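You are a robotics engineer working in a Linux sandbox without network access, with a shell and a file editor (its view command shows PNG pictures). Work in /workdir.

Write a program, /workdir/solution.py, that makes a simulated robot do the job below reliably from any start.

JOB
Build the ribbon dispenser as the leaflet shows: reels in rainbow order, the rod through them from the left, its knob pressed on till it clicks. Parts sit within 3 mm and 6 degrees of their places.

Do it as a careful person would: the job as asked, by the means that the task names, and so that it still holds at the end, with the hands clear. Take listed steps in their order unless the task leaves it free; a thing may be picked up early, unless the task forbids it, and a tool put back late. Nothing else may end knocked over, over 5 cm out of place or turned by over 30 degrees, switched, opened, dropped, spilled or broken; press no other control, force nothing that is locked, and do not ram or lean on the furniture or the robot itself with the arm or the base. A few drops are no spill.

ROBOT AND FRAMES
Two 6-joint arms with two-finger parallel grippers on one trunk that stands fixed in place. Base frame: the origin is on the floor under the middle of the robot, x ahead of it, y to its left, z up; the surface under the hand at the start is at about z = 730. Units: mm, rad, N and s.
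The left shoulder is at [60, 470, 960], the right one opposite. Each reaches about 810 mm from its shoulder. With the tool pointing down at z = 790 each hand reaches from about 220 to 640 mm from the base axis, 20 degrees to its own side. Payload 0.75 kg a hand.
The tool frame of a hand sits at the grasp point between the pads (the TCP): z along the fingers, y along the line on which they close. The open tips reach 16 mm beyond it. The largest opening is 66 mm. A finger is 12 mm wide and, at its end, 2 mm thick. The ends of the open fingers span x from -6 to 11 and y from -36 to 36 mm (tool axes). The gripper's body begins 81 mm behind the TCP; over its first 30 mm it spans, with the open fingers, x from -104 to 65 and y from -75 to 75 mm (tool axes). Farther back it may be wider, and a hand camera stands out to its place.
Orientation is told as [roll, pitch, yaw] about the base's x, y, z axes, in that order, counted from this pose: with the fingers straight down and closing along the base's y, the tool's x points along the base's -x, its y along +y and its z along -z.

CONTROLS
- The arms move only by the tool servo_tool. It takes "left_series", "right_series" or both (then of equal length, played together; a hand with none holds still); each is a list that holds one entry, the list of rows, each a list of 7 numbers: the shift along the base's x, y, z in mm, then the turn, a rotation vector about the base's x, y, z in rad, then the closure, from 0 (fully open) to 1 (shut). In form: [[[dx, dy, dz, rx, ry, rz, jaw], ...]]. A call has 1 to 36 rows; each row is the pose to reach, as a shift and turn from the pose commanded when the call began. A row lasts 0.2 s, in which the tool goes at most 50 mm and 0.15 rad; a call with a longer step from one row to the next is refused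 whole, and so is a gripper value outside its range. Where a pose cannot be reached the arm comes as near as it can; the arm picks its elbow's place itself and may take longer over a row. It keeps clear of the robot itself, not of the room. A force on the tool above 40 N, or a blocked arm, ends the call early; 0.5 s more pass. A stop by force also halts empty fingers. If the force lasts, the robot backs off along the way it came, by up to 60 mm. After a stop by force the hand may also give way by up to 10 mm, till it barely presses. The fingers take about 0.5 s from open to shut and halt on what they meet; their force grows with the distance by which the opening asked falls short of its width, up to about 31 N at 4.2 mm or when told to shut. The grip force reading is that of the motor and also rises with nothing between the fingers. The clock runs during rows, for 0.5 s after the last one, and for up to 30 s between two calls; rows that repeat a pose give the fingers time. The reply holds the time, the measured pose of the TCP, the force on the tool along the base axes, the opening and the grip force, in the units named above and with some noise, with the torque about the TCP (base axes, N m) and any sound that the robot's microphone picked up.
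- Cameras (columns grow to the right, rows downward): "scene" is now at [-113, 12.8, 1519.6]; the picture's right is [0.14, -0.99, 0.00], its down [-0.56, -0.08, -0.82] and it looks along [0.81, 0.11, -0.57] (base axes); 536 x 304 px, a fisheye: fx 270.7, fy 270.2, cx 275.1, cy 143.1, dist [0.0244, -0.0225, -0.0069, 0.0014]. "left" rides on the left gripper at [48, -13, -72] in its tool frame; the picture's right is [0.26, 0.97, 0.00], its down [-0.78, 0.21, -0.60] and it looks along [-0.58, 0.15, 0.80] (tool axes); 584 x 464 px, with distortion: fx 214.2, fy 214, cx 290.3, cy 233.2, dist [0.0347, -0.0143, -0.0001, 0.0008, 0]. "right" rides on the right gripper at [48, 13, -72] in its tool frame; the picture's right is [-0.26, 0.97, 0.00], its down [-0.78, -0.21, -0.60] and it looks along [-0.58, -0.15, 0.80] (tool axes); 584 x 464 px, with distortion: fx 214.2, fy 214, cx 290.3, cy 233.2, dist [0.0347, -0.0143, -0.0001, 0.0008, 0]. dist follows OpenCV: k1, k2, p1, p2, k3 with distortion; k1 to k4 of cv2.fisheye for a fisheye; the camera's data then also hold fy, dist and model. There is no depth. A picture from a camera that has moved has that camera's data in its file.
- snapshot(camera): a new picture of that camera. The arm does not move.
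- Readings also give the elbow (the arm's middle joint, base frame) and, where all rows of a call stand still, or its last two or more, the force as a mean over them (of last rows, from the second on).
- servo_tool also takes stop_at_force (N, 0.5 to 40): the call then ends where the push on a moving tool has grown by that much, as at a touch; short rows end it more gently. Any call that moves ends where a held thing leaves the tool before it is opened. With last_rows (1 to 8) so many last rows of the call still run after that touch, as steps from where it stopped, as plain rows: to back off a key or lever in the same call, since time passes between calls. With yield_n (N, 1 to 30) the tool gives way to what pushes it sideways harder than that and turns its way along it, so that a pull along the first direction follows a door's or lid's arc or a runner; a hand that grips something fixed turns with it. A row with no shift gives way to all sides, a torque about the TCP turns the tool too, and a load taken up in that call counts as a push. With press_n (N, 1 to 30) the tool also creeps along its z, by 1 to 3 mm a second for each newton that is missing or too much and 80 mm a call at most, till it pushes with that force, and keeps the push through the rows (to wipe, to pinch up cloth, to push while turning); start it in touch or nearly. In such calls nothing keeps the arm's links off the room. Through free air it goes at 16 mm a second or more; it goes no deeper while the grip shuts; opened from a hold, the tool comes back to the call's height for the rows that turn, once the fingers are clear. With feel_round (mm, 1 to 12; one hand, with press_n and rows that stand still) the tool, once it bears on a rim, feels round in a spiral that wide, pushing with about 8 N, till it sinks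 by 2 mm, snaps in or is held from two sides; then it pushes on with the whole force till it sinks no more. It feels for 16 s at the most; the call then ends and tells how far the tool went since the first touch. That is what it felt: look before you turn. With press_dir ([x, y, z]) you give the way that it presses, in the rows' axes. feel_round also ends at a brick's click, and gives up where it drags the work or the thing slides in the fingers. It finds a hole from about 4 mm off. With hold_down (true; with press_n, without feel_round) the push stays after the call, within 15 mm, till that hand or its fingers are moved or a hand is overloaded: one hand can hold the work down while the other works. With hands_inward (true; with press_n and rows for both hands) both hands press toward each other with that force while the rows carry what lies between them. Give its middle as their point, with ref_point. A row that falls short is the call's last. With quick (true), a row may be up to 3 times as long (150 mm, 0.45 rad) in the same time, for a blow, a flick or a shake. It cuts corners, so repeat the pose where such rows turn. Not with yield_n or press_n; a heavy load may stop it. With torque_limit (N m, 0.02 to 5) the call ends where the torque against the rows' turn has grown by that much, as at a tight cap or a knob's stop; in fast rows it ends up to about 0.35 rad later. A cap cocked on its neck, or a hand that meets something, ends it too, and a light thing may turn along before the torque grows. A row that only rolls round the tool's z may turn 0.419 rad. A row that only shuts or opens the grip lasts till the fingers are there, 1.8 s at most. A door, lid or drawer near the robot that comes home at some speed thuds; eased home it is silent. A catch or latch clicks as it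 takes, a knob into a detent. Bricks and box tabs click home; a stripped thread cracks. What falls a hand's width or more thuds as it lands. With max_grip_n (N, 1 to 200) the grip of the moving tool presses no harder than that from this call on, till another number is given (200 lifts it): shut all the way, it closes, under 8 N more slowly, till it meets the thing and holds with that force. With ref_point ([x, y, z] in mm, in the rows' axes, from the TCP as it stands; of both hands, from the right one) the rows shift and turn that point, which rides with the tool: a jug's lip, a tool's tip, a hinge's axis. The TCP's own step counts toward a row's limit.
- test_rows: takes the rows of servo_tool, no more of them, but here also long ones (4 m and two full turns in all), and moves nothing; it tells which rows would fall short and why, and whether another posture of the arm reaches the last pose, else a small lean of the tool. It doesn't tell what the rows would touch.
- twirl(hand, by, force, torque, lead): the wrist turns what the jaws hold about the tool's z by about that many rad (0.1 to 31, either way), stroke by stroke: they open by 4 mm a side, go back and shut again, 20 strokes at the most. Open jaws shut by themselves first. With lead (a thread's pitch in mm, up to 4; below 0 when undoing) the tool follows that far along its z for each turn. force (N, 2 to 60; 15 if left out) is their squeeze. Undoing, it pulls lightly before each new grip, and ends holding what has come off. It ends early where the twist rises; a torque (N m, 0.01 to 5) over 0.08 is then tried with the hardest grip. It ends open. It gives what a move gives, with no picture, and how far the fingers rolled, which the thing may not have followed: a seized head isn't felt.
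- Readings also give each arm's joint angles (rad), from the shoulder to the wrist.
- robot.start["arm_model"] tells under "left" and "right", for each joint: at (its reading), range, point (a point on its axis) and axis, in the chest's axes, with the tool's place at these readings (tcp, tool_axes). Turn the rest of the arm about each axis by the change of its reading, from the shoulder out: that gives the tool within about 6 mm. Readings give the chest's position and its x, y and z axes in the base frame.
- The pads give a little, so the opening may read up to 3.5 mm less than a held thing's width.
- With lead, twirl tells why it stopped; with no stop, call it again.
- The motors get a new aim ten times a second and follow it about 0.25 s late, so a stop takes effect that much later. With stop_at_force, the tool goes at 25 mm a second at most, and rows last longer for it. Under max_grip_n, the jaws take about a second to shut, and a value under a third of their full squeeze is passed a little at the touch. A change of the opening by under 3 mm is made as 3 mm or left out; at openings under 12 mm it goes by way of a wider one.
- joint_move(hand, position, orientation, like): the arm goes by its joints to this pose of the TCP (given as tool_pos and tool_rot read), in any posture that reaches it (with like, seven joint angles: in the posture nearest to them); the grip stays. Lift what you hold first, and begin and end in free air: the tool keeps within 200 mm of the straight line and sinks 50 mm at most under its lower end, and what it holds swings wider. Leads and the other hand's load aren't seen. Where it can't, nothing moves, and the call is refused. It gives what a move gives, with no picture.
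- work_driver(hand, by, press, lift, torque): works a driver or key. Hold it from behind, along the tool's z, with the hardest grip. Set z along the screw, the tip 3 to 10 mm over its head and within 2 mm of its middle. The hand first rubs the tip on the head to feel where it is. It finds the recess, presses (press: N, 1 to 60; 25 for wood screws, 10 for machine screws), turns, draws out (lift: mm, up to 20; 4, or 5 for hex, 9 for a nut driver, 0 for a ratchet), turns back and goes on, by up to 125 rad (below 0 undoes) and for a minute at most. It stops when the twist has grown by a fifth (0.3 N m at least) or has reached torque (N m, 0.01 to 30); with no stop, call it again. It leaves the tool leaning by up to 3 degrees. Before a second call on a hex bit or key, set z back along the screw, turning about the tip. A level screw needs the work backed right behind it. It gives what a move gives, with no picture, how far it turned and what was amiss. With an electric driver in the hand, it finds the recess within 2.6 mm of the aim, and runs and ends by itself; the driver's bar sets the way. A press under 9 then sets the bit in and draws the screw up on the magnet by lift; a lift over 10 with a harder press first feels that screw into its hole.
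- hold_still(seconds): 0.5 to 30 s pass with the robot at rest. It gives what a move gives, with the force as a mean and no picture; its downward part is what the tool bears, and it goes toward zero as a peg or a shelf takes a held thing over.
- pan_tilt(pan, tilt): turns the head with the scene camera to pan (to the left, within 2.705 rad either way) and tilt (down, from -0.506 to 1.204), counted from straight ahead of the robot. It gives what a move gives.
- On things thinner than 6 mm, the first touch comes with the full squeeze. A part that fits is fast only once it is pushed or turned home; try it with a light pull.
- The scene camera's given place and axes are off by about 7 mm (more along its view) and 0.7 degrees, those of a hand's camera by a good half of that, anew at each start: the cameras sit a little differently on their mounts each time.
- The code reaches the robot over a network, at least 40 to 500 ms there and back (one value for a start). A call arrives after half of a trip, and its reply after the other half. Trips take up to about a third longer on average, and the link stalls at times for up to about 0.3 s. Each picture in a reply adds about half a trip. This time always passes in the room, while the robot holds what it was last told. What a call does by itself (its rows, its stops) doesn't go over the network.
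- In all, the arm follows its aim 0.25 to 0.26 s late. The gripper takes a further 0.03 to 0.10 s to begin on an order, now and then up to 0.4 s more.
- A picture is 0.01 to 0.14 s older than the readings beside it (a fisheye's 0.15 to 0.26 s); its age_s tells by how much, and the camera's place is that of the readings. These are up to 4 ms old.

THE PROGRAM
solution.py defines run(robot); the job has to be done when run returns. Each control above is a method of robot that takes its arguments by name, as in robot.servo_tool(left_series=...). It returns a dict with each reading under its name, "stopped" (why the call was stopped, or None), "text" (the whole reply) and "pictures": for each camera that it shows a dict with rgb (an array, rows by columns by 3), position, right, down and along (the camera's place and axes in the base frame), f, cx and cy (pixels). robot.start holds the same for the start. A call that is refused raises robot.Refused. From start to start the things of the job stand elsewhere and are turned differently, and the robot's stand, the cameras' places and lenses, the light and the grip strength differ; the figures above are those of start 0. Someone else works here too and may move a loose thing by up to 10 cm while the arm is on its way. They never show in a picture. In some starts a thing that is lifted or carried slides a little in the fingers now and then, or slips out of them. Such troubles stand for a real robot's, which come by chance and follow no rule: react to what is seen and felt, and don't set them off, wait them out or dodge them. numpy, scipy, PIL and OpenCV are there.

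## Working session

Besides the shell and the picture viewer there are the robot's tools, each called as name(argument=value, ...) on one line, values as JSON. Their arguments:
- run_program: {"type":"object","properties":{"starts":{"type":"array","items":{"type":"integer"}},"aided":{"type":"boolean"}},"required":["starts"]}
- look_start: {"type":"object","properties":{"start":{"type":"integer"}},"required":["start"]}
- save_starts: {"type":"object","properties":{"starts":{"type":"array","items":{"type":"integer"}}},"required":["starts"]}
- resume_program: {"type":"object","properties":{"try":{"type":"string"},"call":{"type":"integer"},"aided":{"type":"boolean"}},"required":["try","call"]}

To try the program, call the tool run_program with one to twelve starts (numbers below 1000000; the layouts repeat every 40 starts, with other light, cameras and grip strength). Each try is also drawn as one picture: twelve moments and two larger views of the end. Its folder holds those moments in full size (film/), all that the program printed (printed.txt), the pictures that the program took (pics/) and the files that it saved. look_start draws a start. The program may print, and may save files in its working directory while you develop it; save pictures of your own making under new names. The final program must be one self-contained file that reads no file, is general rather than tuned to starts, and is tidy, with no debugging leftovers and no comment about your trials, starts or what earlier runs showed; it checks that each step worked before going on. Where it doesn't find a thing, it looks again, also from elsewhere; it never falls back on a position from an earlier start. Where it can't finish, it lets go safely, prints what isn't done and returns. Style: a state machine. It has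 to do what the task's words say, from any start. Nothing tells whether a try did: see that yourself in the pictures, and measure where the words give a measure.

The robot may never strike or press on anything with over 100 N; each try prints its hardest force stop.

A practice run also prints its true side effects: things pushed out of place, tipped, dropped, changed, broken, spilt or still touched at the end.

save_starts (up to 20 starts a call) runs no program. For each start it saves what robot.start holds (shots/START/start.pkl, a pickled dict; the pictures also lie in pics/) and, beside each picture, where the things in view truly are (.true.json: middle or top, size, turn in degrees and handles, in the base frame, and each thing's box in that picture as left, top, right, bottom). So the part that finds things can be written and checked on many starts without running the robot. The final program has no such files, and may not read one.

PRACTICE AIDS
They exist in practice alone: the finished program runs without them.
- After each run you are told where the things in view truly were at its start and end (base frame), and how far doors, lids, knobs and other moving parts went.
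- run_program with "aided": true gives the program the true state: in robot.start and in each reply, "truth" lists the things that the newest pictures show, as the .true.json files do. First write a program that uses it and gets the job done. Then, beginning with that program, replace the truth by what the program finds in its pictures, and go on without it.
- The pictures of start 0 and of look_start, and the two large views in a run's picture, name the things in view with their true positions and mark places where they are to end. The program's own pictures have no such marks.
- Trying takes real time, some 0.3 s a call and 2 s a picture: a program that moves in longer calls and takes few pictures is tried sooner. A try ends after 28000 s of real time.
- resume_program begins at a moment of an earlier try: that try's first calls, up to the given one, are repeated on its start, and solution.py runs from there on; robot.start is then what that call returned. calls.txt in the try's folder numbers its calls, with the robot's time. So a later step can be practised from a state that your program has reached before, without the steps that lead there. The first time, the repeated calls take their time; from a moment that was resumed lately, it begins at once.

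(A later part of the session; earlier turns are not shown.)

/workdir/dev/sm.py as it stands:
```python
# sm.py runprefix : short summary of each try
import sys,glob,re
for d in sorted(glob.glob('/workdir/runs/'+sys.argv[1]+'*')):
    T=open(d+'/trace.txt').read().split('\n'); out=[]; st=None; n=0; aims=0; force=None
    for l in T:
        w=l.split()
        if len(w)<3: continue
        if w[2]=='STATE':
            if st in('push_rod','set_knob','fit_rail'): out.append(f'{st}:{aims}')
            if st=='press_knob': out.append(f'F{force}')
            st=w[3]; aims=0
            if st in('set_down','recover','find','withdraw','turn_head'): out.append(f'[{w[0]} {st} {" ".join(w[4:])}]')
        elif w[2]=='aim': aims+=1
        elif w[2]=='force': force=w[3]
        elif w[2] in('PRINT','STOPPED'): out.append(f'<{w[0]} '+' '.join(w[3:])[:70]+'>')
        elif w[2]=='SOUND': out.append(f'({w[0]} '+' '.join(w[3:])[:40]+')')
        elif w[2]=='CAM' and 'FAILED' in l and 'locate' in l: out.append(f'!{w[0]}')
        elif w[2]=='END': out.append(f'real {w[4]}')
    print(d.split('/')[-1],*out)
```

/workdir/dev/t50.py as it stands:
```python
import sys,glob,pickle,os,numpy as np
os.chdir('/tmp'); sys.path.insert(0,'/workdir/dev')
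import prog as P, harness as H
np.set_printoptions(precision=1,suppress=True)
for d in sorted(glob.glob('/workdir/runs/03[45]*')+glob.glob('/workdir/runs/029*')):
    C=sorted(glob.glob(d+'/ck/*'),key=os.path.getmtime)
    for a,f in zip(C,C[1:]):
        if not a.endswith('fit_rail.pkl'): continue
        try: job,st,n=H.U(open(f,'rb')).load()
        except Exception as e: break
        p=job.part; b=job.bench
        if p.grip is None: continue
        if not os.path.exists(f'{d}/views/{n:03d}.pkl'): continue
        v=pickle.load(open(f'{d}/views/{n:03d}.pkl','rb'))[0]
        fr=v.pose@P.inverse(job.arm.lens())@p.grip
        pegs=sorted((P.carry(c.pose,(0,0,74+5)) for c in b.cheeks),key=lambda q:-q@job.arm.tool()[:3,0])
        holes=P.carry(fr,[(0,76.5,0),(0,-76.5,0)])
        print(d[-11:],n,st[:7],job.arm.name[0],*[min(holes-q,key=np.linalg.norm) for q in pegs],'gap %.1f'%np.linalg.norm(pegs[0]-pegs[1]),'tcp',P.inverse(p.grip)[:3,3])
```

run_program(starts=[13,14,34,24,26,28,29,31,32,33,35,36])

```text
start 13: the program ran to its end; ended at 931 s after 422 calls; force stops 0; side effects: none; picture: runs/037_start13/film.png
truly, at the start (base frame, mm): end cheek middle [475.0, 160.0, 777.0], turned -90.0 degrees; end cheek middle [475.0, 80.0, 777.0], turned -90.0 degrees; red satin reel middle [475.0, -390.0, 763.0], turned 10.0 degrees; orange satin reel middle [375.0, -450.0, 763.0], turned 11.0 degrees; yellow satin reel middle [375.0, -330.0, 763.0], turned 17.0 degrees; green satin reel middle [475.0, -330.0, 763.0], turned 12.0 degrees; blue satin reel middle [375.0, -390.0, 763.0], turned 13.0 degrees; purple satin reel middle [475.0, -450.0, 763.0], turned 8.0 degrees; reel rod middle [304.0, 117.0, 753.0], turned 0.0 degrees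; tie rail middle [268.0, -204.0, 741.0], turned -141.0 degrees; rod knob middle [271.0, -390.0, 747.0], turned 180.0 degrees; ribbon project board middle [370.0, -130.0, 741.0], turned -90.0 degrees; dispenser base middle [400.0, -150.0, 752.0], turned -90.0 degrees; folded yellow t-shirt middle [405.0, -655.0, 761.0], turned -89.0 degrees; folded yellow t-shirt middle [415.0, -651.0, 740.0], turned -91.0 degrees; dispenser leaflet middle [715.0, -55.0, 863.0], turned -86.0 degrees
truly, at the end (base frame, mm): end cheek middle [403.0, -82.0, 781.0], turned -90.0 degrees; end cheek middle [402.0, -235.0, 781.0], turned -90.0 degrees; red satin reel middle [403.0, -102.0, 779.0], turned 2.0 degrees; orange satin reel middle [403.0, -124.0, 779.0], turned 178.0 degrees; yellow satin reel middle [402.0, -147.0, 779.0], turned 180.0 degrees; green satin reel middle [402.0, -170.0, 779.0], turned 180.0 degrees; blue satin reel middle [402.0, -193.0, 779.0], turned 180.0 degrees; purple satin reel middle [402.0, -215.0, 779.0], turned 180.0 degrees; reel rod middle [402.0, -153.0, 778.0], turned 0.0 degrees; tie rail middle [402.0, -159.0, 819.0], turned 90.0 degrees; rod knob middle [402.0, -250.0, 778.0], turned -180.0 degrees; folded yellow t-shirt middle [405.0, -655.0, 761.0], turned -89.0 degrees; dispenser base middle [402.0, -158.0, 752.0], turned -90.0 degrees; folded yellow t-shirt middle [415.0, -651.0, 740.0], turned -91.0 degrees; ribbon project board middle [373.0, -138.0, 741.0], turned -90.0 degrees
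the cheek has not gone into its slot
the rod has not gone through the right cheek
the rail has not gone onto both pegs
the dispenser is built

start 14: the program ran to its end; ended at 899 s after 374 calls; force stops 0; side effects: none; picture: runs/037_start14/film.png
truly, at the start (base frame, mm): end cheek middle [525.0, 310.0, 777.0], turned -90.0 degrees; end cheek middle [525.0, 230.0, 777.0], turned -90.0 degrees; red satin reel middle [525.0, -240.0, 763.0], turned 9.0 degrees; orange satin reel middle [425.0, -300.0, 763.0], turned 10.0 degrees; yellow satin reel middle [425.0, -180.0, 763.0], turned 15.0 degrees; green satin reel middle [525.0, -180.0, 763.0], turned 11.0 degrees; blue satin reel middle [425.0, -240.0, 763.0], turned 12.0 degrees; purple satin reel middle [525.0, -300.0, 763.0], turned 8.0 degrees; reel rod middle [354.0, 267.0, 753.0], turned 0.0 degrees; tie rail middle [356.0, -75.0, 741.0], turned 89.0 degrees; rod knob middle [321.0, -240.0, 747.0], turned 180.0 degrees; ribbon project board middle [420.0, 20.0, 741.0], turned -90.0 degrees; dispenser base middle [450.0, 0.0, 752.0], turned -90.0 degrees; folded yellow t-shirt middle [455.0, -505.0, 761.0], turned -89.0 degrees; folded yellow t-shirt middle [465.0, -501.0, 740.0], turned -91.0 degrees
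truly, at the end (base frame, mm): end cheek middle [449.0, 76.0, 781.0], turned -90.0 degrees; end cheek middle [449.0, -77.0, 781.0], turned -90.0 degrees; red satin reel middle [449.0, 56.0, 779.0], turned 0.0 degrees; orange satin reel middle [449.0, 33.0, 779.0], turned 0.0 degrees; yellow satin reel middle [449.0, 10.0, 779.0], turned 180.0 degrees; green satin reel middle [449.0, -11.0, 779.0], turned 0.0 degrees; blue satin reel middle [449.0, -35.0, 779.0], turned 180.0 degrees; purple satin reel middle [449.0, -57.0, 779.0], turned 0.0 degrees; reel rod middle [449.0, 3.0, 778.0], turned 0.0 degrees; tie rail middle [450.0, 0.0, 819.0], turned 90.0 degrees; rod knob middle [449.0, -93.0, 778.0], turned 180.0 degrees; folded yellow t-shirt middle [455.0, -505.0, 761.0], turned -89.0 degrees; folded yellow t-shirt middle [465.0, -501.0, 740.0], turned -91.0 degrees
the yellow reel is not seen to sit as it should
the dispenser is built

start 34: the program ran to its end; ended at 990 s after 335 calls; force stops 0; side effects: none; picture: runs/037_start34/film.png
truly, at the start (base frame, mm): end cheek middle [525.0, 360.0, 777.0], turned -90.0 degrees; end cheek middle [525.0, 280.0, 777.0], turned -90.0 degrees; red satin reel middle [525.0, -190.0, 763.0], turned 9.0 degrees; orange satin reel middle [425.0, -250.0, 763.0], turned 10.0 degrees; yellow satin reel middle [425.0, -130.0, 763.0], turned 15.0 degrees; green satin reel middle [525.0, -130.0, 763.0], turned 11.0 degrees; blue satin reel middle [425.0, -190.0, 763.0], turned 12.0 degrees; purple satin reel middle [525.0, -250.0, 763.0], turned 7.0 degrees; reel rod middle [354.0, 317.0, 753.0], turned 0.0 degrees; tie rail middle [338.0, 79.0, 741.0], turned -58.0 degrees; rod knob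 middle [321.0, -190.0, 747.0], turned 180.0 degrees; ribbon project board middle [420.0, 70.0, 741.0], turned -90.0 degrees; dispenser base middle [450.0, 50.0, 752.0], turned -90.0 degrees
truly, at the end (base frame, mm): end cheek middle [449.0, 126.0, 781.0], turned -90.0 degrees; end cheek middle [449.0, -27.0, 781.0], turned -90.0 degrees; red satin reel middle [449.0, 106.0, 779.0], turned 0.0 degrees; orange satin reel middle [449.0, 83.0, 779.0], turned 0.0 degrees; yellow satin reel middle [449.0, 61.0, 779.0], turned 0.0 degrees; green satin reel middle [449.0, 39.0, 779.0], turned 0.0 degrees; blue satin reel middle [449.0, 16.0, 779.0], turned -4.0 degrees; purple satin reel middle [449.0, -7.0, 779.0], turned -2.0 degrees; reel rod middle [449.0, 54.0, 778.0], turned 0.0 degrees; tie rail middle [449.0, 50.0, 819.0], turned -90.0 degrees; folded yellow t-shirt middle [455.0, -455.0, 761.0], turned -89.0 degrees; folded yellow t-shirt middle [465.0, -450.0, 740.0], turned -91.0 degrees; ribbon project board middle [419.0, 70.0, 741.0], turned -90.0 degrees
the dispenser is built

start 24: the program ran to its end; ended at 969 s after 406 calls; force stops 0; side effects: none; picture: runs/037_start24/film.png
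truly, at the start (base frame, mm): end cheek middle [525.0, 260.0, 777.0], turned -90.0 degrees; end cheek middle [525.0, 180.0, 777.0], turned -90.0 degrees; red satin reel middle [525.0, -290.0, 763.0], turned 9.0 degrees; orange satin reel middle [425.0, -350.0, 763.0], turned 10.0 degrees; yellow satin reel middle [425.0, -230.0, 763.0], turned 15.0 degrees; green satin reel middle [525.0, -230.0, 763.0], turned 11.0 degrees; blue satin reel middle [425.0, -290.0, 763.0], turned 12.0 degrees; purple satin reel middle [525.0, -350.0, 763.0], turned 7.0 degrees; reel rod middle [354.0, 217.0, 753.0], turned 0.0 degrees; tie rail middle [348.0, -45.0, 741.0], turned -65.0 degrees; rod knob middle [321.0, -290.0, 747.0], turned 180.0 degrees; folded yellow t-shirt middle [455.0, -555.0, 761.0], turned -89.0 degrees; dispenser base middle [450.0, -50.0, 752.0], turned -90.0 degrees; ribbon project board middle [420.0, -30.0, 741.0], turned -90.0 degrees; folded yellow t-shirt middle [465.0, -551.0, 740.0], turned -91.0 degrees
truly, at the end (base frame, mm): end cheek middle [451.0, 26.0, 781.0], turned -90.0 degrees; end cheek middle [451.0, -127.0, 781.0], turned -90.0 degrees; red satin reel middle [451.0, 6.0, 779.0], turned 0.0 degrees; orange satin reel middle [451.0, -17.0, 779.0], turned -180.0 degrees; yellow satin reel middle [451.0, -40.0, 779.0], turned 0.0 degrees; green satin reel middle [451.0, -62.0, 779.0], turned -180.0 degrees; blue satin reel middle [451.0, -85.0, 779.0], turned -180.0 degrees; purple satin reel middle [451.0, -107.0, 779.0], turned 0.0 degrees; reel rod middle [451.0, -46.0, 778.0], turned 1.0 degrees; tie rail middle [451.0, -51.0, 819.0], turned 90.0 degrees; rod knob middle [452.0, -143.0, 778.0], turned 1.0 degrees; folded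 yellow t-shirt middle [455.0, -555.0, 761.0], turned -89.0 degrees; folded yellow t-shirt middle [465.0, -551.0, 740.0], turned -91.0 degrees; dispenser base middle [451.0, -50.0, 752.0], turned -90.0 degrees
the cheek has slid in the fingers
the cheek has not gone into its slot
the rail has not gone onto both pegs
the rail has not gone onto both pegs
the rail has not gone onto both pegs
no place is found to set the tie rail down
not done: tie rail

start 26: the program ran to its end; ended at 909 s after 353 calls; force stops 0; side effects: none; picture: runs/037_start26/film.png
truly, at the start (base frame, mm): end cheek middle [525.0, 210.0, 777.0], turned -90.0 degrees; end cheek middle [525.0, 130.0, 777.0], turned -90.0 degrees; red satin reel middle [525.0, -340.0, 763.0], turned 8.0 degrees; orange satin reel middle [425.0, -400.0, 763.0], turned 10.0 degrees; yellow satin reel middle [425.0, -280.0, 763.0], turned 14.0 degrees; green satin reel middle [525.0, -280.0, 763.0], turned 10.0 degrees; blue satin reel middle [425.0, -340.0, 763.0], turned 11.0 degrees; purple satin reel middle [525.0, -400.0, 763.0], turned 7.0 degrees; reel rod middle [354.0, 167.0, 753.0], turned 0.0 degrees; tie rail middle [373.0, -98.0, 741.0], turned -94.0 degrees; rod knob middle [321.0, -340.0, 747.0], turned 180.0 degrees; ribbon project board middle [420.0, -80.0, 741.0], turned -90.0 degrees; dispenser base middle [450.0, -100.0, 752.0], turned -90.0 degrees; folded yellow t-shirt middle [455.0, -605.0, 761.0], turned -89.0 degrees; folded yellow t-shirt middle [465.0, -601.0, 740.0], turned -91.0 degrees
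truly, at the end (base frame, mm): end cheek middle [449.0, -24.0, 781.0], turned -90.0 degrees; end cheek middle [449.0, -177.0, 781.0], turned -90.0 degrees; red satin reel middle [449.0, -43.0, 779.0], turned 0.0 degrees; orange satin reel middle [449.0, -67.0, 779.0], turned -180.0 degrees; yellow satin reel middle [449.0, -89.0, 779.0], turned -180.0 degrees; green satin reel middle [449.0, -111.0, 779.0], turned -180.0 degrees; blue satin reel middle [449.0, -135.0, 779.0], turned 0.0 degrees; purple satin reel middle [449.0, -157.0, 779.0], turned 0.0 degrees; reel rod middle [448.0, -97.0, 778.0], turned 0.0 degrees; tie rail middle [449.0, -101.0, 819.0], turned -90.0 degrees; rod knob middle [448.0, -193.0, 778.0], turned 180.0 degrees; folded yellow t-shirt middle [455.0, -605.0, 761.0], turned -89.0 degrees; folded yellow t-shirt middle [465.0, -601.0, 740.0], turned -91.0 degrees; dispenser base middle [449.0, -100.0, 752.0], turned -90.0 degrees; ribbon project board middle [420.0, -80.0, 741.0], turned -90.0 degrees
the purple reel has slid in the fingers
the dispenser is built

start 28: the program ran to its end; ended at 999 s after 392 calls; force stops 0; side effects: none; picture: runs/037_start28/film.png
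truly, at the start (base frame, mm): end cheek middle [575.0, 310.0, 777.0], turned -90.0 degrees; end cheek middle [575.0, 230.0, 777.0], turned -90.0 degrees; red satin reel middle [575.0, -240.0, 763.0], turned 9.0 degrees; orange satin reel middle [475.0, -300.0, 763.0], turned 11.0 degrees; yellow satin reel middle [475.0, -180.0, 763.0], turned 17.0 degrees; green satin reel middle [575.0, -180.0, 763.0], turned 12.0 degrees; blue satin reel middle [475.0, -240.0, 763.0], turned 13.0 degrees; purple satin reel middle [575.0, -300.0, 763.0], turned 8.0 degrees; reel rod middle [404.0, 267.0, 753.0], turned 0.0 degrees; tie rail middle [363.0, 16.0, 741.0], turned -107.0 degrees; rod knob middle [371.0, -240.0, 747.0], turned 180.0 degrees; ribbon project board middle [470.0, 20.0, 741.0], turned -90.0 degrees; dispenser base middle [500.0, 0.0, 752.0], turned -90.0 degrees; folded yellow t-shirt middle [505.0, -505.0, 761.0], turned -89.0 degrees; folded yellow t-shirt middle [515.0, -501.0, 740.0], turned -91.0 degrees
truly, at the end (base frame, mm): end cheek middle [501.0, 76.0, 781.0], turned -90.0 degrees; end cheek middle [500.0, -77.0, 781.0], turned -90.0 degrees; red satin reel middle [500.0, 56.0, 779.0], turned 0.0 degrees; orange satin reel middle [500.0, 34.0, 779.0], turned 0.0 degrees; yellow satin reel middle [500.0, 11.0, 779.0], turned 0.0 degrees; green satin reel middle [500.0, -11.0, 779.0], turned 0.0 degrees; blue satin reel middle [500.0, -34.0, 779.0], turned 180.0 degrees; purple satin reel middle [500.0, -58.0, 779.0], turned 180.0 degrees; reel rod middle [500.0, 3.0, 778.0], turned 0.0 degrees; tie rail middle [501.0, 0.0, 819.0], turned -90.0 degrees; folded yellow t-shirt middle [505.0, -505.0, 761.0], turned -89.0 degrees; folded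 yellow t-shirt middle [515.0, -501.0, 740.0], turned -91.0 degrees
the yellow reel is not seen to sit as it should
the rail has not gone onto both pegs
the dispenser is built

start 29: the program ran to its end; ended at 1040 s after 391 calls; force stops 0; side effects: none; picture: runs/037_start29/film.png
truly, at the start (base frame, mm): end cheek middle [525.0, 310.0, 777.0], turned -90.0 degrees; end cheek middle [525.0, 230.0, 777.0], turned -90.0 degrees; red satin reel middle [525.0, -240.0, 763.0], turned 9.0 degrees; orange satin reel middle [425.0, -300.0, 763.0], turned 10.0 degrees; yellow satin reel middle [425.0, -180.0, 763.0], turned 16.0 degrees; green satin reel middle [525.0, -180.0, 763.0], turned 12.0 degrees; blue satin reel middle [425.0, -240.0, 763.0], turned 13.0 degrees; purple satin reel middle [525.0, -300.0, 763.0], turned 8.0 degrees; reel rod middle [354.0, 267.0, 753.0], turned 0.0 degrees; tie rail middle [335.0, -34.0, 741.0], turned -96.0 degrees; rod knob middle [321.0, -240.0, 747.0], turned 180.0 degrees; ribbon project board middle [420.0, 20.0, 741.0], turned -90.0 degrees; dispenser base middle [450.0, 0.0, 752.0], turned -90.0 degrees
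truly, at the end (base frame, mm): end cheek middle [450.0, 76.0, 781.0], turned -90.0 degrees; end cheek middle [450.0, -77.0, 781.0], turned -90.0 degrees; red satin reel middle [449.0, 55.0, 779.0], turned -180.0 degrees; orange satin reel middle [449.0, 33.0, 779.0], turned 0.0 degrees; yellow satin reel middle [449.0, 11.0, 779.0], turned -180.0 degrees; green satin reel middle [449.0, -12.0, 779.0], turned -180.0 degrees; blue satin reel middle [449.0, -34.0, 779.0], turned -180.0 degrees; purple satin reel middle [449.0, -57.0, 779.0], turned -1.0 degrees; reel rod middle [450.0, 3.0, 778.0], turned 0.0 degrees; tie rail middle [450.0, 0.0, 819.0], turned -90.0 degrees; rod knob middle [450.0, -93.0, 778.0], turned 180.0 degrees; folded yellow t-shirt middle [455.0, -505.0, 761.0], turned -89.0 degrees; folded yellow t-shirt middle [465.0, -500.0, 740.0], turned -91.0 degrees
the cheek has slid in the fingers
the dispenser is built

start 31: the program ran to its end; ended at 1161 s after 467 calls; force stops 0; side effects: none; picture: runs/037_start31/film.png
truly, at the start (base frame, mm): end cheek middle [575.0, 260.0, 777.0], turned -90.0 degrees; end cheek middle [575.0, 180.0, 777.0], turned -90.0 degrees; red satin reel middle [575.0, -290.0, 763.0], turned 10.0 degrees; orange satin reel middle [475.0, -350.0, 763.0], turned 11.0 degrees; yellow satin reel middle [475.0, -230.0, 763.0], turned 17.0 degrees; green satin reel middle [575.0, -230.0, 763.0], turned 13.0 degrees; blue satin reel middle [475.0, -290.0, 763.0], turned 13.0 degrees; purple satin reel middle [575.0, -350.0, 763.0], turned 8.0 degrees; reel rod middle [404.0, 217.0, 753.0], turned 0.0 degrees; tie rail middle [369.0, -146.0, 741.0], turned 101.0 degrees; rod knob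 middle [371.0, -290.0, 747.0], turned 180.0 degrees; folded yellow t-shirt middle [505.0, -555.0, 761.0], turned -89.0 degrees; folded yellow t-shirt middle [515.0, -551.0, 740.0], turned -91.0 degrees; dispenser base middle [500.0, -50.0, 752.0], turned -90.0 degrees; ribbon project board middle [470.0, -30.0, 741.0], turned -90.0 degrees
truly, at the end (base frame, mm): end cheek middle [499.0, 26.0, 781.0], turned -90.0 degrees; end cheek middle [499.0, -127.0, 781.0], turned -90.0 degrees; red satin reel middle [499.0, 6.0, 779.0], turned 0.0 degrees; orange satin reel middle [499.0, -17.0, 779.0], turned 0.0 degrees; yellow satin reel middle [499.0, -40.0, 779.0], turned 0.0 degrees; green satin reel middle [499.0, -62.0, 779.0], turned 0.0 degrees; blue satin reel middle [499.0, -84.0, 779.0], turned 0.0 degrees; purple satin reel middle [499.0, -107.0, 779.0], turned 0.0 degrees; reel rod middle [499.0, -47.0, 778.0], turned 0.0 degrees; tie rail middle [499.0, -50.0, 819.0], turned -90.0 degrees; folded yellow t-shirt middle [505.0, -555.0, 761.0], turned -89.0 degrees; folded yellow t-shirt middle [515.0, -551.0, 740.0], turned -91.0 degrees
the rail has not gone onto both pegs
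the rail has not gone onto both pegs
the rail has not gone onto both pegs
the tie rail is not between the fingers
the dispenser is built

start 32: the program ran to its end; ended at 902 s after 435 calls; force stops 0; side effects: none; picture: runs/037_start32/film.png
truly, at the start (base frame, mm): end cheek middle [525.0, 210.0, 777.0], turned -90.0 degrees; end cheek middle [525.0, 130.0, 777.0], turned -90.0 degrees; red satin reel middle [525.0, -340.0, 763.0], turned 10.0 degrees; orange satin reel middle [425.0, -400.0, 763.0], turned 11.0 degrees; yellow satin reel middle [425.0, -280.0, 763.0], turned 16.0 degrees; green satin reel middle [525.0, -280.0, 763.0], turned 12.0 degrees; blue satin reel middle [425.0, -340.0, 763.0], turned 13.0 degrees; purple satin reel middle [525.0, -400.0, 763.0], turned 8.0 degrees; reel rod middle [354.0, 167.0, 753.0], turned 0.0 degrees; tie rail middle [324.0, -145.0, 741.0], turned -136.0 degrees; rod knob middle [321.0, -340.0, 747.0], turned 180.0 degrees; ribbon project board middle [420.0, -80.0, 741.0], turned -90.0 degrees; dispenser base middle [450.0, -100.0, 752.0], turned -90.0 degrees; folded yellow t-shirt middle [455.0, -605.0, 761.0], turned -89.0 degrees; folded yellow t-shirt middle [465.0, -601.0, 740.0], turned -91.0 degrees
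truly, at the end (base frame, mm): end cheek middle [449.0, -24.0, 781.0], turned -90.0 degrees; end cheek middle [449.0, -177.0, 781.0], turned -90.0 degrees; red satin reel middle [449.0, -44.0, 779.0], turned 180.0 degrees; orange satin reel middle [449.0, -67.0, 779.0], turned 180.0 degrees; yellow satin reel middle [449.0, -89.0, 779.0], turned 0.0 degrees; green satin reel middle [449.0, -112.0, 779.0], turned 180.0 degrees; blue satin reel middle [449.0, -134.0, 779.0], turned 180.0 degrees; purple satin reel middle [449.0, -157.0, 779.0], turned 0.0 degrees; reel rod middle [449.0, -96.0, 778.0], turned 0.0 degrees; tie rail middle [449.0, -100.0, 819.0], turned -90.0 degrees; rod knob middle [449.0, -192.0, 778.0], turned 180.0 degrees; folded yellow t-shirt middle [455.0, -605.0, 761.0], turned -89.0 degrees; folded yellow t-shirt middle [465.0, -601.0, 740.0], turned -91.0 degrees; dispenser base middle [449.0, -100.0, 752.0], turned -90.0 degrees; ribbon project board middle [419.0, -80.0, 741.0], turned -90.0 degrees
the rail has not gone onto both pegs
the rail has not gone onto both pegs
the rail has not gone onto both pegs
the rail has not gone onto both pegs
the rail has not gone onto both pegs
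the rail has not gone onto both pegs
no place is found to set the tie rail down
not done: tie rail

start 33: the program ran to its end; ended at 969 s after 374 calls; force stops 0; side effects: none; picture: runs/037_start33/film.png
truly, at the start (base frame, mm): end cheek middle [625.0, 210.0, 777.0], turned -90.0 degrees; end cheek middle [625.0, 130.0, 777.0], turned -90.0 degrees; red satin reel middle [625.0, -340.0, 763.0], turned 8.0 degrees; orange satin reel middle [525.0, -400.0, 763.0], turned 10.0 degrees; yellow satin reel middle [525.0, -280.0, 763.0], turned 14.0 degrees; green satin reel middle [625.0, -280.0, 763.0], turned 10.0 degrees; blue satin reel middle [525.0, -340.0, 763.0], turned 11.0 degrees; purple satin reel middle [625.0, -400.0, 763.0], turned 7.0 degrees; reel rod middle [454.0, 167.0, 753.0], turned 0.0 degrees; tie rail middle [415.0, -100.0, 741.0], turned -92.0 degrees; rod knob middle [421.0, -340.0, 747.0], turned 180.0 degrees; ribbon project board middle [520.0, -80.0, 741.0], turned -90.0 degrees; dispenser base middle [550.0, -100.0, 752.0], turned -90.0 degrees
truly, at the end (base frame, mm): end cheek middle [549.0, -23.0, 781.0], turned -90.0 degrees; end cheek middle [550.0, -176.0, 781.0], turned -90.0 degrees; red satin reel middle [549.0, -44.0, 779.0], turned 0.0 degrees; orange satin reel middle [549.0, -65.0, 779.0], turned 0.0 degrees; yellow satin reel middle [549.0, -89.0, 779.0], turned 0.0 degrees; green satin reel middle [549.0, -112.0, 779.0], turned -180.0 degrees; blue satin reel middle [549.0, -134.0, 779.0], turned 0.0 degrees; purple satin reel middle [549.0, -156.0, 779.0], turned -180.0 degrees; reel rod middle [550.0, -96.0, 778.0], turned 0.0 degrees; tie rail middle [550.0, -100.0, 819.0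], turned -90.0 degrees; folded yellow t-shirt middle [555.0, -604.0, 761.0], turned -89.0 degrees; folded yellow t-shirt middle [565.0, -600.0, 740.0], turned -91.0 degrees; dispenser base middle [549.0, -100.0, 752.0], turned -90.0 degrees
the dispenser is built

start 35: the program ran to its end; ended at 948 s after 365 calls; force stops 0; side effects: none; picture: runs/037_start35/film.png
truly, at the start (base frame, mm): end cheek middle [475.0, 310.0, 777.0], turned -90.0 degrees; end cheek middle [475.0, 230.0, 777.0], turned -90.0 degrees; red satin reel middle [475.0, -240.0, 763.0], turned 9.0 degrees; orange satin reel middle [375.0, -300.0, 763.0], turned 10.0 degrees; yellow satin reel middle [375.0, -180.0, 763.0], turned 15.0 degrees; green satin reel middle [475.0, -180.0, 763.0], turned 11.0 degrees; blue satin reel middle [375.0, -240.0, 763.0], turned 12.0 degrees; purple satin reel middle [475.0, -300.0, 763.0], turned 7.0 degrees; reel rod middle [304.0, 267.0, 753.0], turned 0.0 degrees; tie rail middle [299.0, -7.0, 741.0], turned 102.0 degrees; rod knob middle [271.0, -240.0, 747.0], turned 180.0 degrees; dispenser base middle [400.0, 0.0, 752.0], turned -90.0 degrees; ribbon project board middle [370.0, 20.0, 741.0], turned -90.0 degrees; folded yellow t-shirt middle [405.0, -505.0, 761.0], turned -89.0 degrees; folded yellow t-shirt middle [415.0, -500.0, 740.0], turned -91.0 degrees; dispenser leaflet middle [691.0, -10.0, 863.0], turned -86.0 degrees
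truly, at the end (base frame, mm): end cheek middle [401.0, 77.0, 781.0], turned -90.0 degrees; end cheek middle [401.0, -76.0, 781.0], turned -90.0 degrees; red satin reel middle [400.0, 56.0, 779.0], turned -180.0 degrees; orange satin reel middle [401.0, 33.0, 779.0], turned -180.0 degrees; yellow satin reel middle [401.0, 11.0, 779.0], turned 0.0 degrees; green satin reel middle [401.0, -11.0, 779.0], turned 0.0 degrees; blue satin reel middle [401.0, -33.0, 779.0], turned 0.0 degrees; purple satin reel middle [401.0, -57.0, 779.0], turned 0.0 degrees; reel rod middle [401.0, 4.0, 778.0], turned 0.0 degrees; tie rail middle [401.0, 0.0, 819.0], turned 90.0 degrees; rod knob middle [400.0, -92.0, 778.0], turned 180.0 degrees; folded yellow t-shirt middle [405.0, -505.0, 761.0], turned -89.0 degrees; folded yellow t-shirt middle [415.0, -500.0, 740.0], turned -91.0 degrees; yellow t-shirt middle [717.0, -459.0, 766.0], its own corners (two of the hem, then the upper outer ends) [[796.0, -454.0, 735.0], [724.0, -463.0, 735.0], [668.0, -361.0, 735.0], [772.0, -536.0, 735.0]], the middle of its top edge [633.0, -436.0, 739.0], 20% lying open
the rail has not gone onto both pegs
the rail has not gone onto both pegs
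the dispenser is built

start 36: the program ran to its end; ended at 791 s after 336 calls; force stops 0; side effects: none; picture: runs/037_start36/film.png
truly, at the start (base frame, mm): end cheek middle [475.0, 210.0, 777.0], turned -90.0 degrees; end cheek middle [475.0, 130.0, 777.0], turned -90.0 degrees; red satin reel middle [475.0, -340.0, 763.0], turned 10.0 degrees; orange satin reel middle [375.0, -400.0, 763.0], turned 11.0 degrees; yellow satin reel middle [375.0, -280.0, 763.0], turned 17.0 degrees; green satin reel middle [475.0, -280.0, 763.0], turned 13.0 degrees; blue satin reel middle [375.0, -340.0, 763.0], turned 13.0 degrees; purple satin reel middle [475.0, -400.0, 763.0], turned 8.0 degrees; reel rod middle [304.0, 167.0, 753.0], turned 0.0 degrees; tie rail middle [262.0, -146.0, 741.0], turned 95.0 degrees; rod knob middle [271.0, -340.0, 747.0], turned 180.0 degrees; dispenser base middle [400.0, -100.0, 752.0], turned -90.0 degrees; ribbon project board middle [370.0, -80.0, 741.0], turned -90.0 degrees; folded yellow t-shirt middle [405.0, -605.0, 761.0], turned -89.0 degrees; folded yellow t-shirt middle [415.0, -601.0, 740.0], turned -91.0 degrees
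truly, at the end (base frame, mm): end cheek middle [399.0, -23.0, 781.0], turned -90.0 degrees; end cheek middle [400.0, -176.0, 781.0], turned -90.0 degrees; red satin reel middle [399.0, -43.0, 779.0], turned -180.0 degrees; orange satin reel middle [399.0, -66.0, 779.0], turned -180.0 degrees; yellow satin reel middle [399.0, -89.0, 779.0], turned 0.0 degrees; green satin reel middle [400.0, -111.0, 779.0], turned 0.0 degrees; blue satin reel middle [400.0, -133.0, 779.0], turned 0.0 degrees; purple satin reel middle [400.0, -155.0, 779.0], turned -180.0 degrees; reel rod middle [399.0, -96.0, 778.0], turned 0.0 degrees; tie rail middle [400.0, -99.0, 819.0], turned 90.0 degrees; rod knob middle [400.0, -192.0, 778.0], turned -180.0 degrees; folded yellow t-shirt middle [405.0, -605.0, 761.0], turned -89.0 degrees; folded yellow t-shirt middle [415.0, -601.0, 740.0], turned -91.0 degrees; dispenser base middle [400.0, -99.0, 752.0], turned -90.0 degrees; ribbon project board middle [370.0, -80.0, 741.0], turned -90.0 degrees
the dispenser is built
```

```bash
cd /workdir/dev; export OMP_NUM_THREADS=1 OPENBLAS_NUM_THREADS=1; sed -i "s#sorted(glob.glob('/workdir/runs/03\[45\]\*')+glob.glob('/workdir/runs/029\*'))#sorted(glob.glob('/workdir/runs/'+sys.argv[1]+'*'))#" t50.py; python3 t50.py 037; python3 sm.py 037 | sed 's/the rail has not gone onto both pegs/RAIL/g; s/\[[0-9]* recover tie rail\] \[[0-9]* withdraw tie rail\]//g' | cut -c1-520
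```

```text
037_start13 396 recover r [1.8 4.5 9.2] [ 1.   4.3 -0. ] gap 152.9 tcp [ 0.  31.3 14.6]
037_start13 410 release r [-0.4 -0.6  0.3] [-0.4 -0.5  0.2] gap 152.9 tcp [-0.  31.3 14.6]
037_start14 359 release r [-0.8  0.   0.8] [ 0.3 -0.2  0.6] gap 153.2 tcp [ 0.4 34.4 14.5]
037_start24 366 recover r [1.4 3.1 9.3] [1.2 2.6 9.1] gap 153.5 tcp [-0.3 31.  11.3]
037_start24 382 recover r [0.2 3.1 0.9] [0.2 2.6 9.4] gap 153.3 tcp [-0.4 30.6 11.1]
037_start24 399 recover r [1.7 5.5 9.5] [1.  5.  9.2] gap 153.5 tcp [-0.4 30.9 11. ]
037_start26 341 release r [-0.5  0.1  0.2] [ 0.  -0.5  0.2] gap 153.5 tcp [ 0.2 30.2 15.5]
037_start28 360 recover r [0.2 0.8 1.3] [1.2 1.4 9.2] gap 152.1 tcp [-0.2 50.1 14.7]
037_start28 377 release r [-0.2  0.9  1.2] [0.1 1.6 0.3] gap 152.2 tcp [-0.1 50.1 14.5]
037_start29 376 release r [-0.4  0.4  0.5] [0.1 0.6 0.1] gap 152.8 tcp [ 0.5 33.6 14.9]
037_start31 353 recover r [1.6 0.3 0.1] [1.4 0.3 8.9] gap 152.7 tcp [-0.5 33.  15.8]
037_start31 366 recover r [-0.3  4.  10.2] [0.3 4.  9.1] gap 153.0 tcp [-0.6 33.3 14.5]
037_start31 383 recover r [ 0.5  4.  10.7] [0.8 4.1 9.2] gap 152.9 tcp [-0.7 33.4 13.9]
037_start31 452 release r [-0.9  0.7  0.2] [0.2 0.7 0.3] gap 153.0 tcp [ 0.  32.5 15.3]
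037_start32 328 recover r [ 0.6 -1.2  0.7] [1.  2.3 9.2] gap 149.3 tcp [-0.3 30.9 11.8]
037_start32 343 recover r [-0.3  2.5  9.4] [-0.7  6.1  9. ] gap 149.4 tcp [-0.3 31.1 11.4]
037_start32 358 recover r [1.2 2.1 9.2] [0.7 5.8 9. ] gap 149.3 tcp [-0.3 31.3 11.4]
037_start32 396 recover r [-0.4  3.1  9.4] [0.2 6.8 9.1] gap 149.4 tcp [-0.3 31.7 12.4]
037_start32 411 recover r [-0.3  2.4  9.4] [-0.6  6.1  9.2] gap 149.2 tcp [-0.3 32.  12.1]
037_start32 428 recover r [1.4 2.7 9.5] [1.7 6.5 9.4] gap 149.3 tcp [-0.3 31.9 11.9]
037_start33 362 release r [-0.4  0.3  0.3] [-0.2  0.1  0.5] gap 153.2 tcp [-0.1 36.7 14.6]
037_start34 320 release l [-1.  -0.1  0.8] [-0.7  0.1  0.3] gap 153.2 tcp [-0.5 34.2 14.9]
037_start35 321 recover l [-0.4 -2.3  1. ] [-1.5 -2.5  9. ] gap 152.6 tcp [ 0.3 31.5 15.3]
037_start35 338 recover l [ 1.6 -4.9  9.5] [ 1.5 -5.9  9. ] gap 151.9 tcp [ 0.4 31.8 15.1]
037_start35 350 release l [ 0.5 -0.3  0.8] [ 0.1 -0.3  0.6] gap 153.0 tcp [ 0.4 31.9 14.9]
037_start36 324 release r [0.2 0.7 0. ] [ 0.7  0.6 -0. ] gap 153.1 tcp [ 0.  30.5 12.1]
037_start13 [40 set_down cheek] <94 the cheek has not gone into its slot> [94 recover cheek] [95 withdraw cheek] <288 the rod has not gone through the right cheek> push_rod:33 [288 recover rod] [289 withdraw rod] push_rod:17 set_knob:3 (359 ['heard: snap']) F16.0 <396 RAIL> fit_rail:4  fit_rail:3 <422 the dispenser is built> real 1259
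037_start14 [40 set_down cheek] push_rod:18 set_knob:2 (307 ['heard: snap']) F11.0 fit_rail:6 <372 the yellow reel is not seen to sit as it should> <374 the dispenser is built> real 1103
037_start24 [40 set_down cheek] <64 the cheek has slid in the fingers> [64 recover cheek] [65 withdraw cheek] <77 the cheek has not gone into its slot> [77 recover cheek] [78 withdraw cheek] push_rod:16 set_knob:3 (317 ['heard: snap']) F11.0 <366 RAIL> fit_rail:6  <382 RAIL> fit_rail:6  <399 RAIL> fit_rail:6  <402 no place is found to set the tie rail down> <406 not done: tie rail> real 1197
037_start26 [40 set_down cheek] <209 the purple reel has slid in the fingers> [209 recover purple reel] [210 withdraw purple reel] push_rod:18 set_knob:3 (302 ['heard: snap']) F16.0 fit_rail:6 <353 the dispenser is built> real 1128
037_start28 [39 set_down cheek] push_rod:25 <283 the yellow reel is not seen to sit as it should> set_knob:4 (312 ['heard: snap']) F16.0 <360 RAIL> fit_rail:6  fit_rail:6 <392 the dispenser is built> real 1310
037_start29 [39 set_down cheek] <84 the cheek has slid in the fingers> [84 recover cheek] [85 withdraw cheek] [87 set_down cheek] [97 find cheek] push_rod:19 set_knob:2 (335 ['heard: snap']) F16.0 fit_rail:6 <391 the dispenser is built> real 1332
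037_start31 [41 set_down cheek] push_rod:18 set_knob:2 (307 ['heard: snap']) F16.0 <353 RAIL> fit_rail:4  <366 RAIL> fit_rail:4  <383 RAIL> fit_rail:6  [386 set_down tie rail] [396 find tie rail] <415 the tie rail is not between the fingers> [415 recover tie rail] [418 find tie rail] fit_rail:3 <467 the dispenser is built> real 1360
037_start32 [41 set_down cheek] push_rod:19 set_knob:5 (294 ['heard: snap']) F16.0 <328 RAIL> fit_rail:3  <343 RAIL> fit_rail:6  <358 RAIL> fit_rail:6  [361 set_down tie rail] [370 find tie rail] <396 RAIL> fit_rail:2  <411 RAIL> fit_rail:6  <428 RAIL> fit_rail:6  <431 no place is found to set the tie rail down> <435 not done: tie rail> real 1167
037_start33 [39 set_down cheek] [83 set_down cheek] push_rod:14 set_knob:5 <321 stopped in row 7 (left hand): the arm was blocked (hand on something o> <322 stopped in row 8 (left hand): the arm was blocked (hand on something o> (322 ['heard: snap']) F16.0 fit_rail:3 <374 the dispenser is built> real 1224
037_start34 push_rod:19 set_knob:5 (281 ['heard: snap']) F16.0 fit_rail:5 <335 the dispenser is built> real 1259
037_start35 push_rod:21 set_knob:2 (281 ['heard: snap']) F11.0 <321 RAIL> fit_rail:6  <338 RAIL> fit_rail:6  fit_rail:2 <365 the dispenser is built> real 1106
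037_start36 [41 set_down cheek] push_rod:19 set_knob:2 (293 ['heard: snap']) F11.0 fit_rail:2 <336 the dispenser is built> real 961
```

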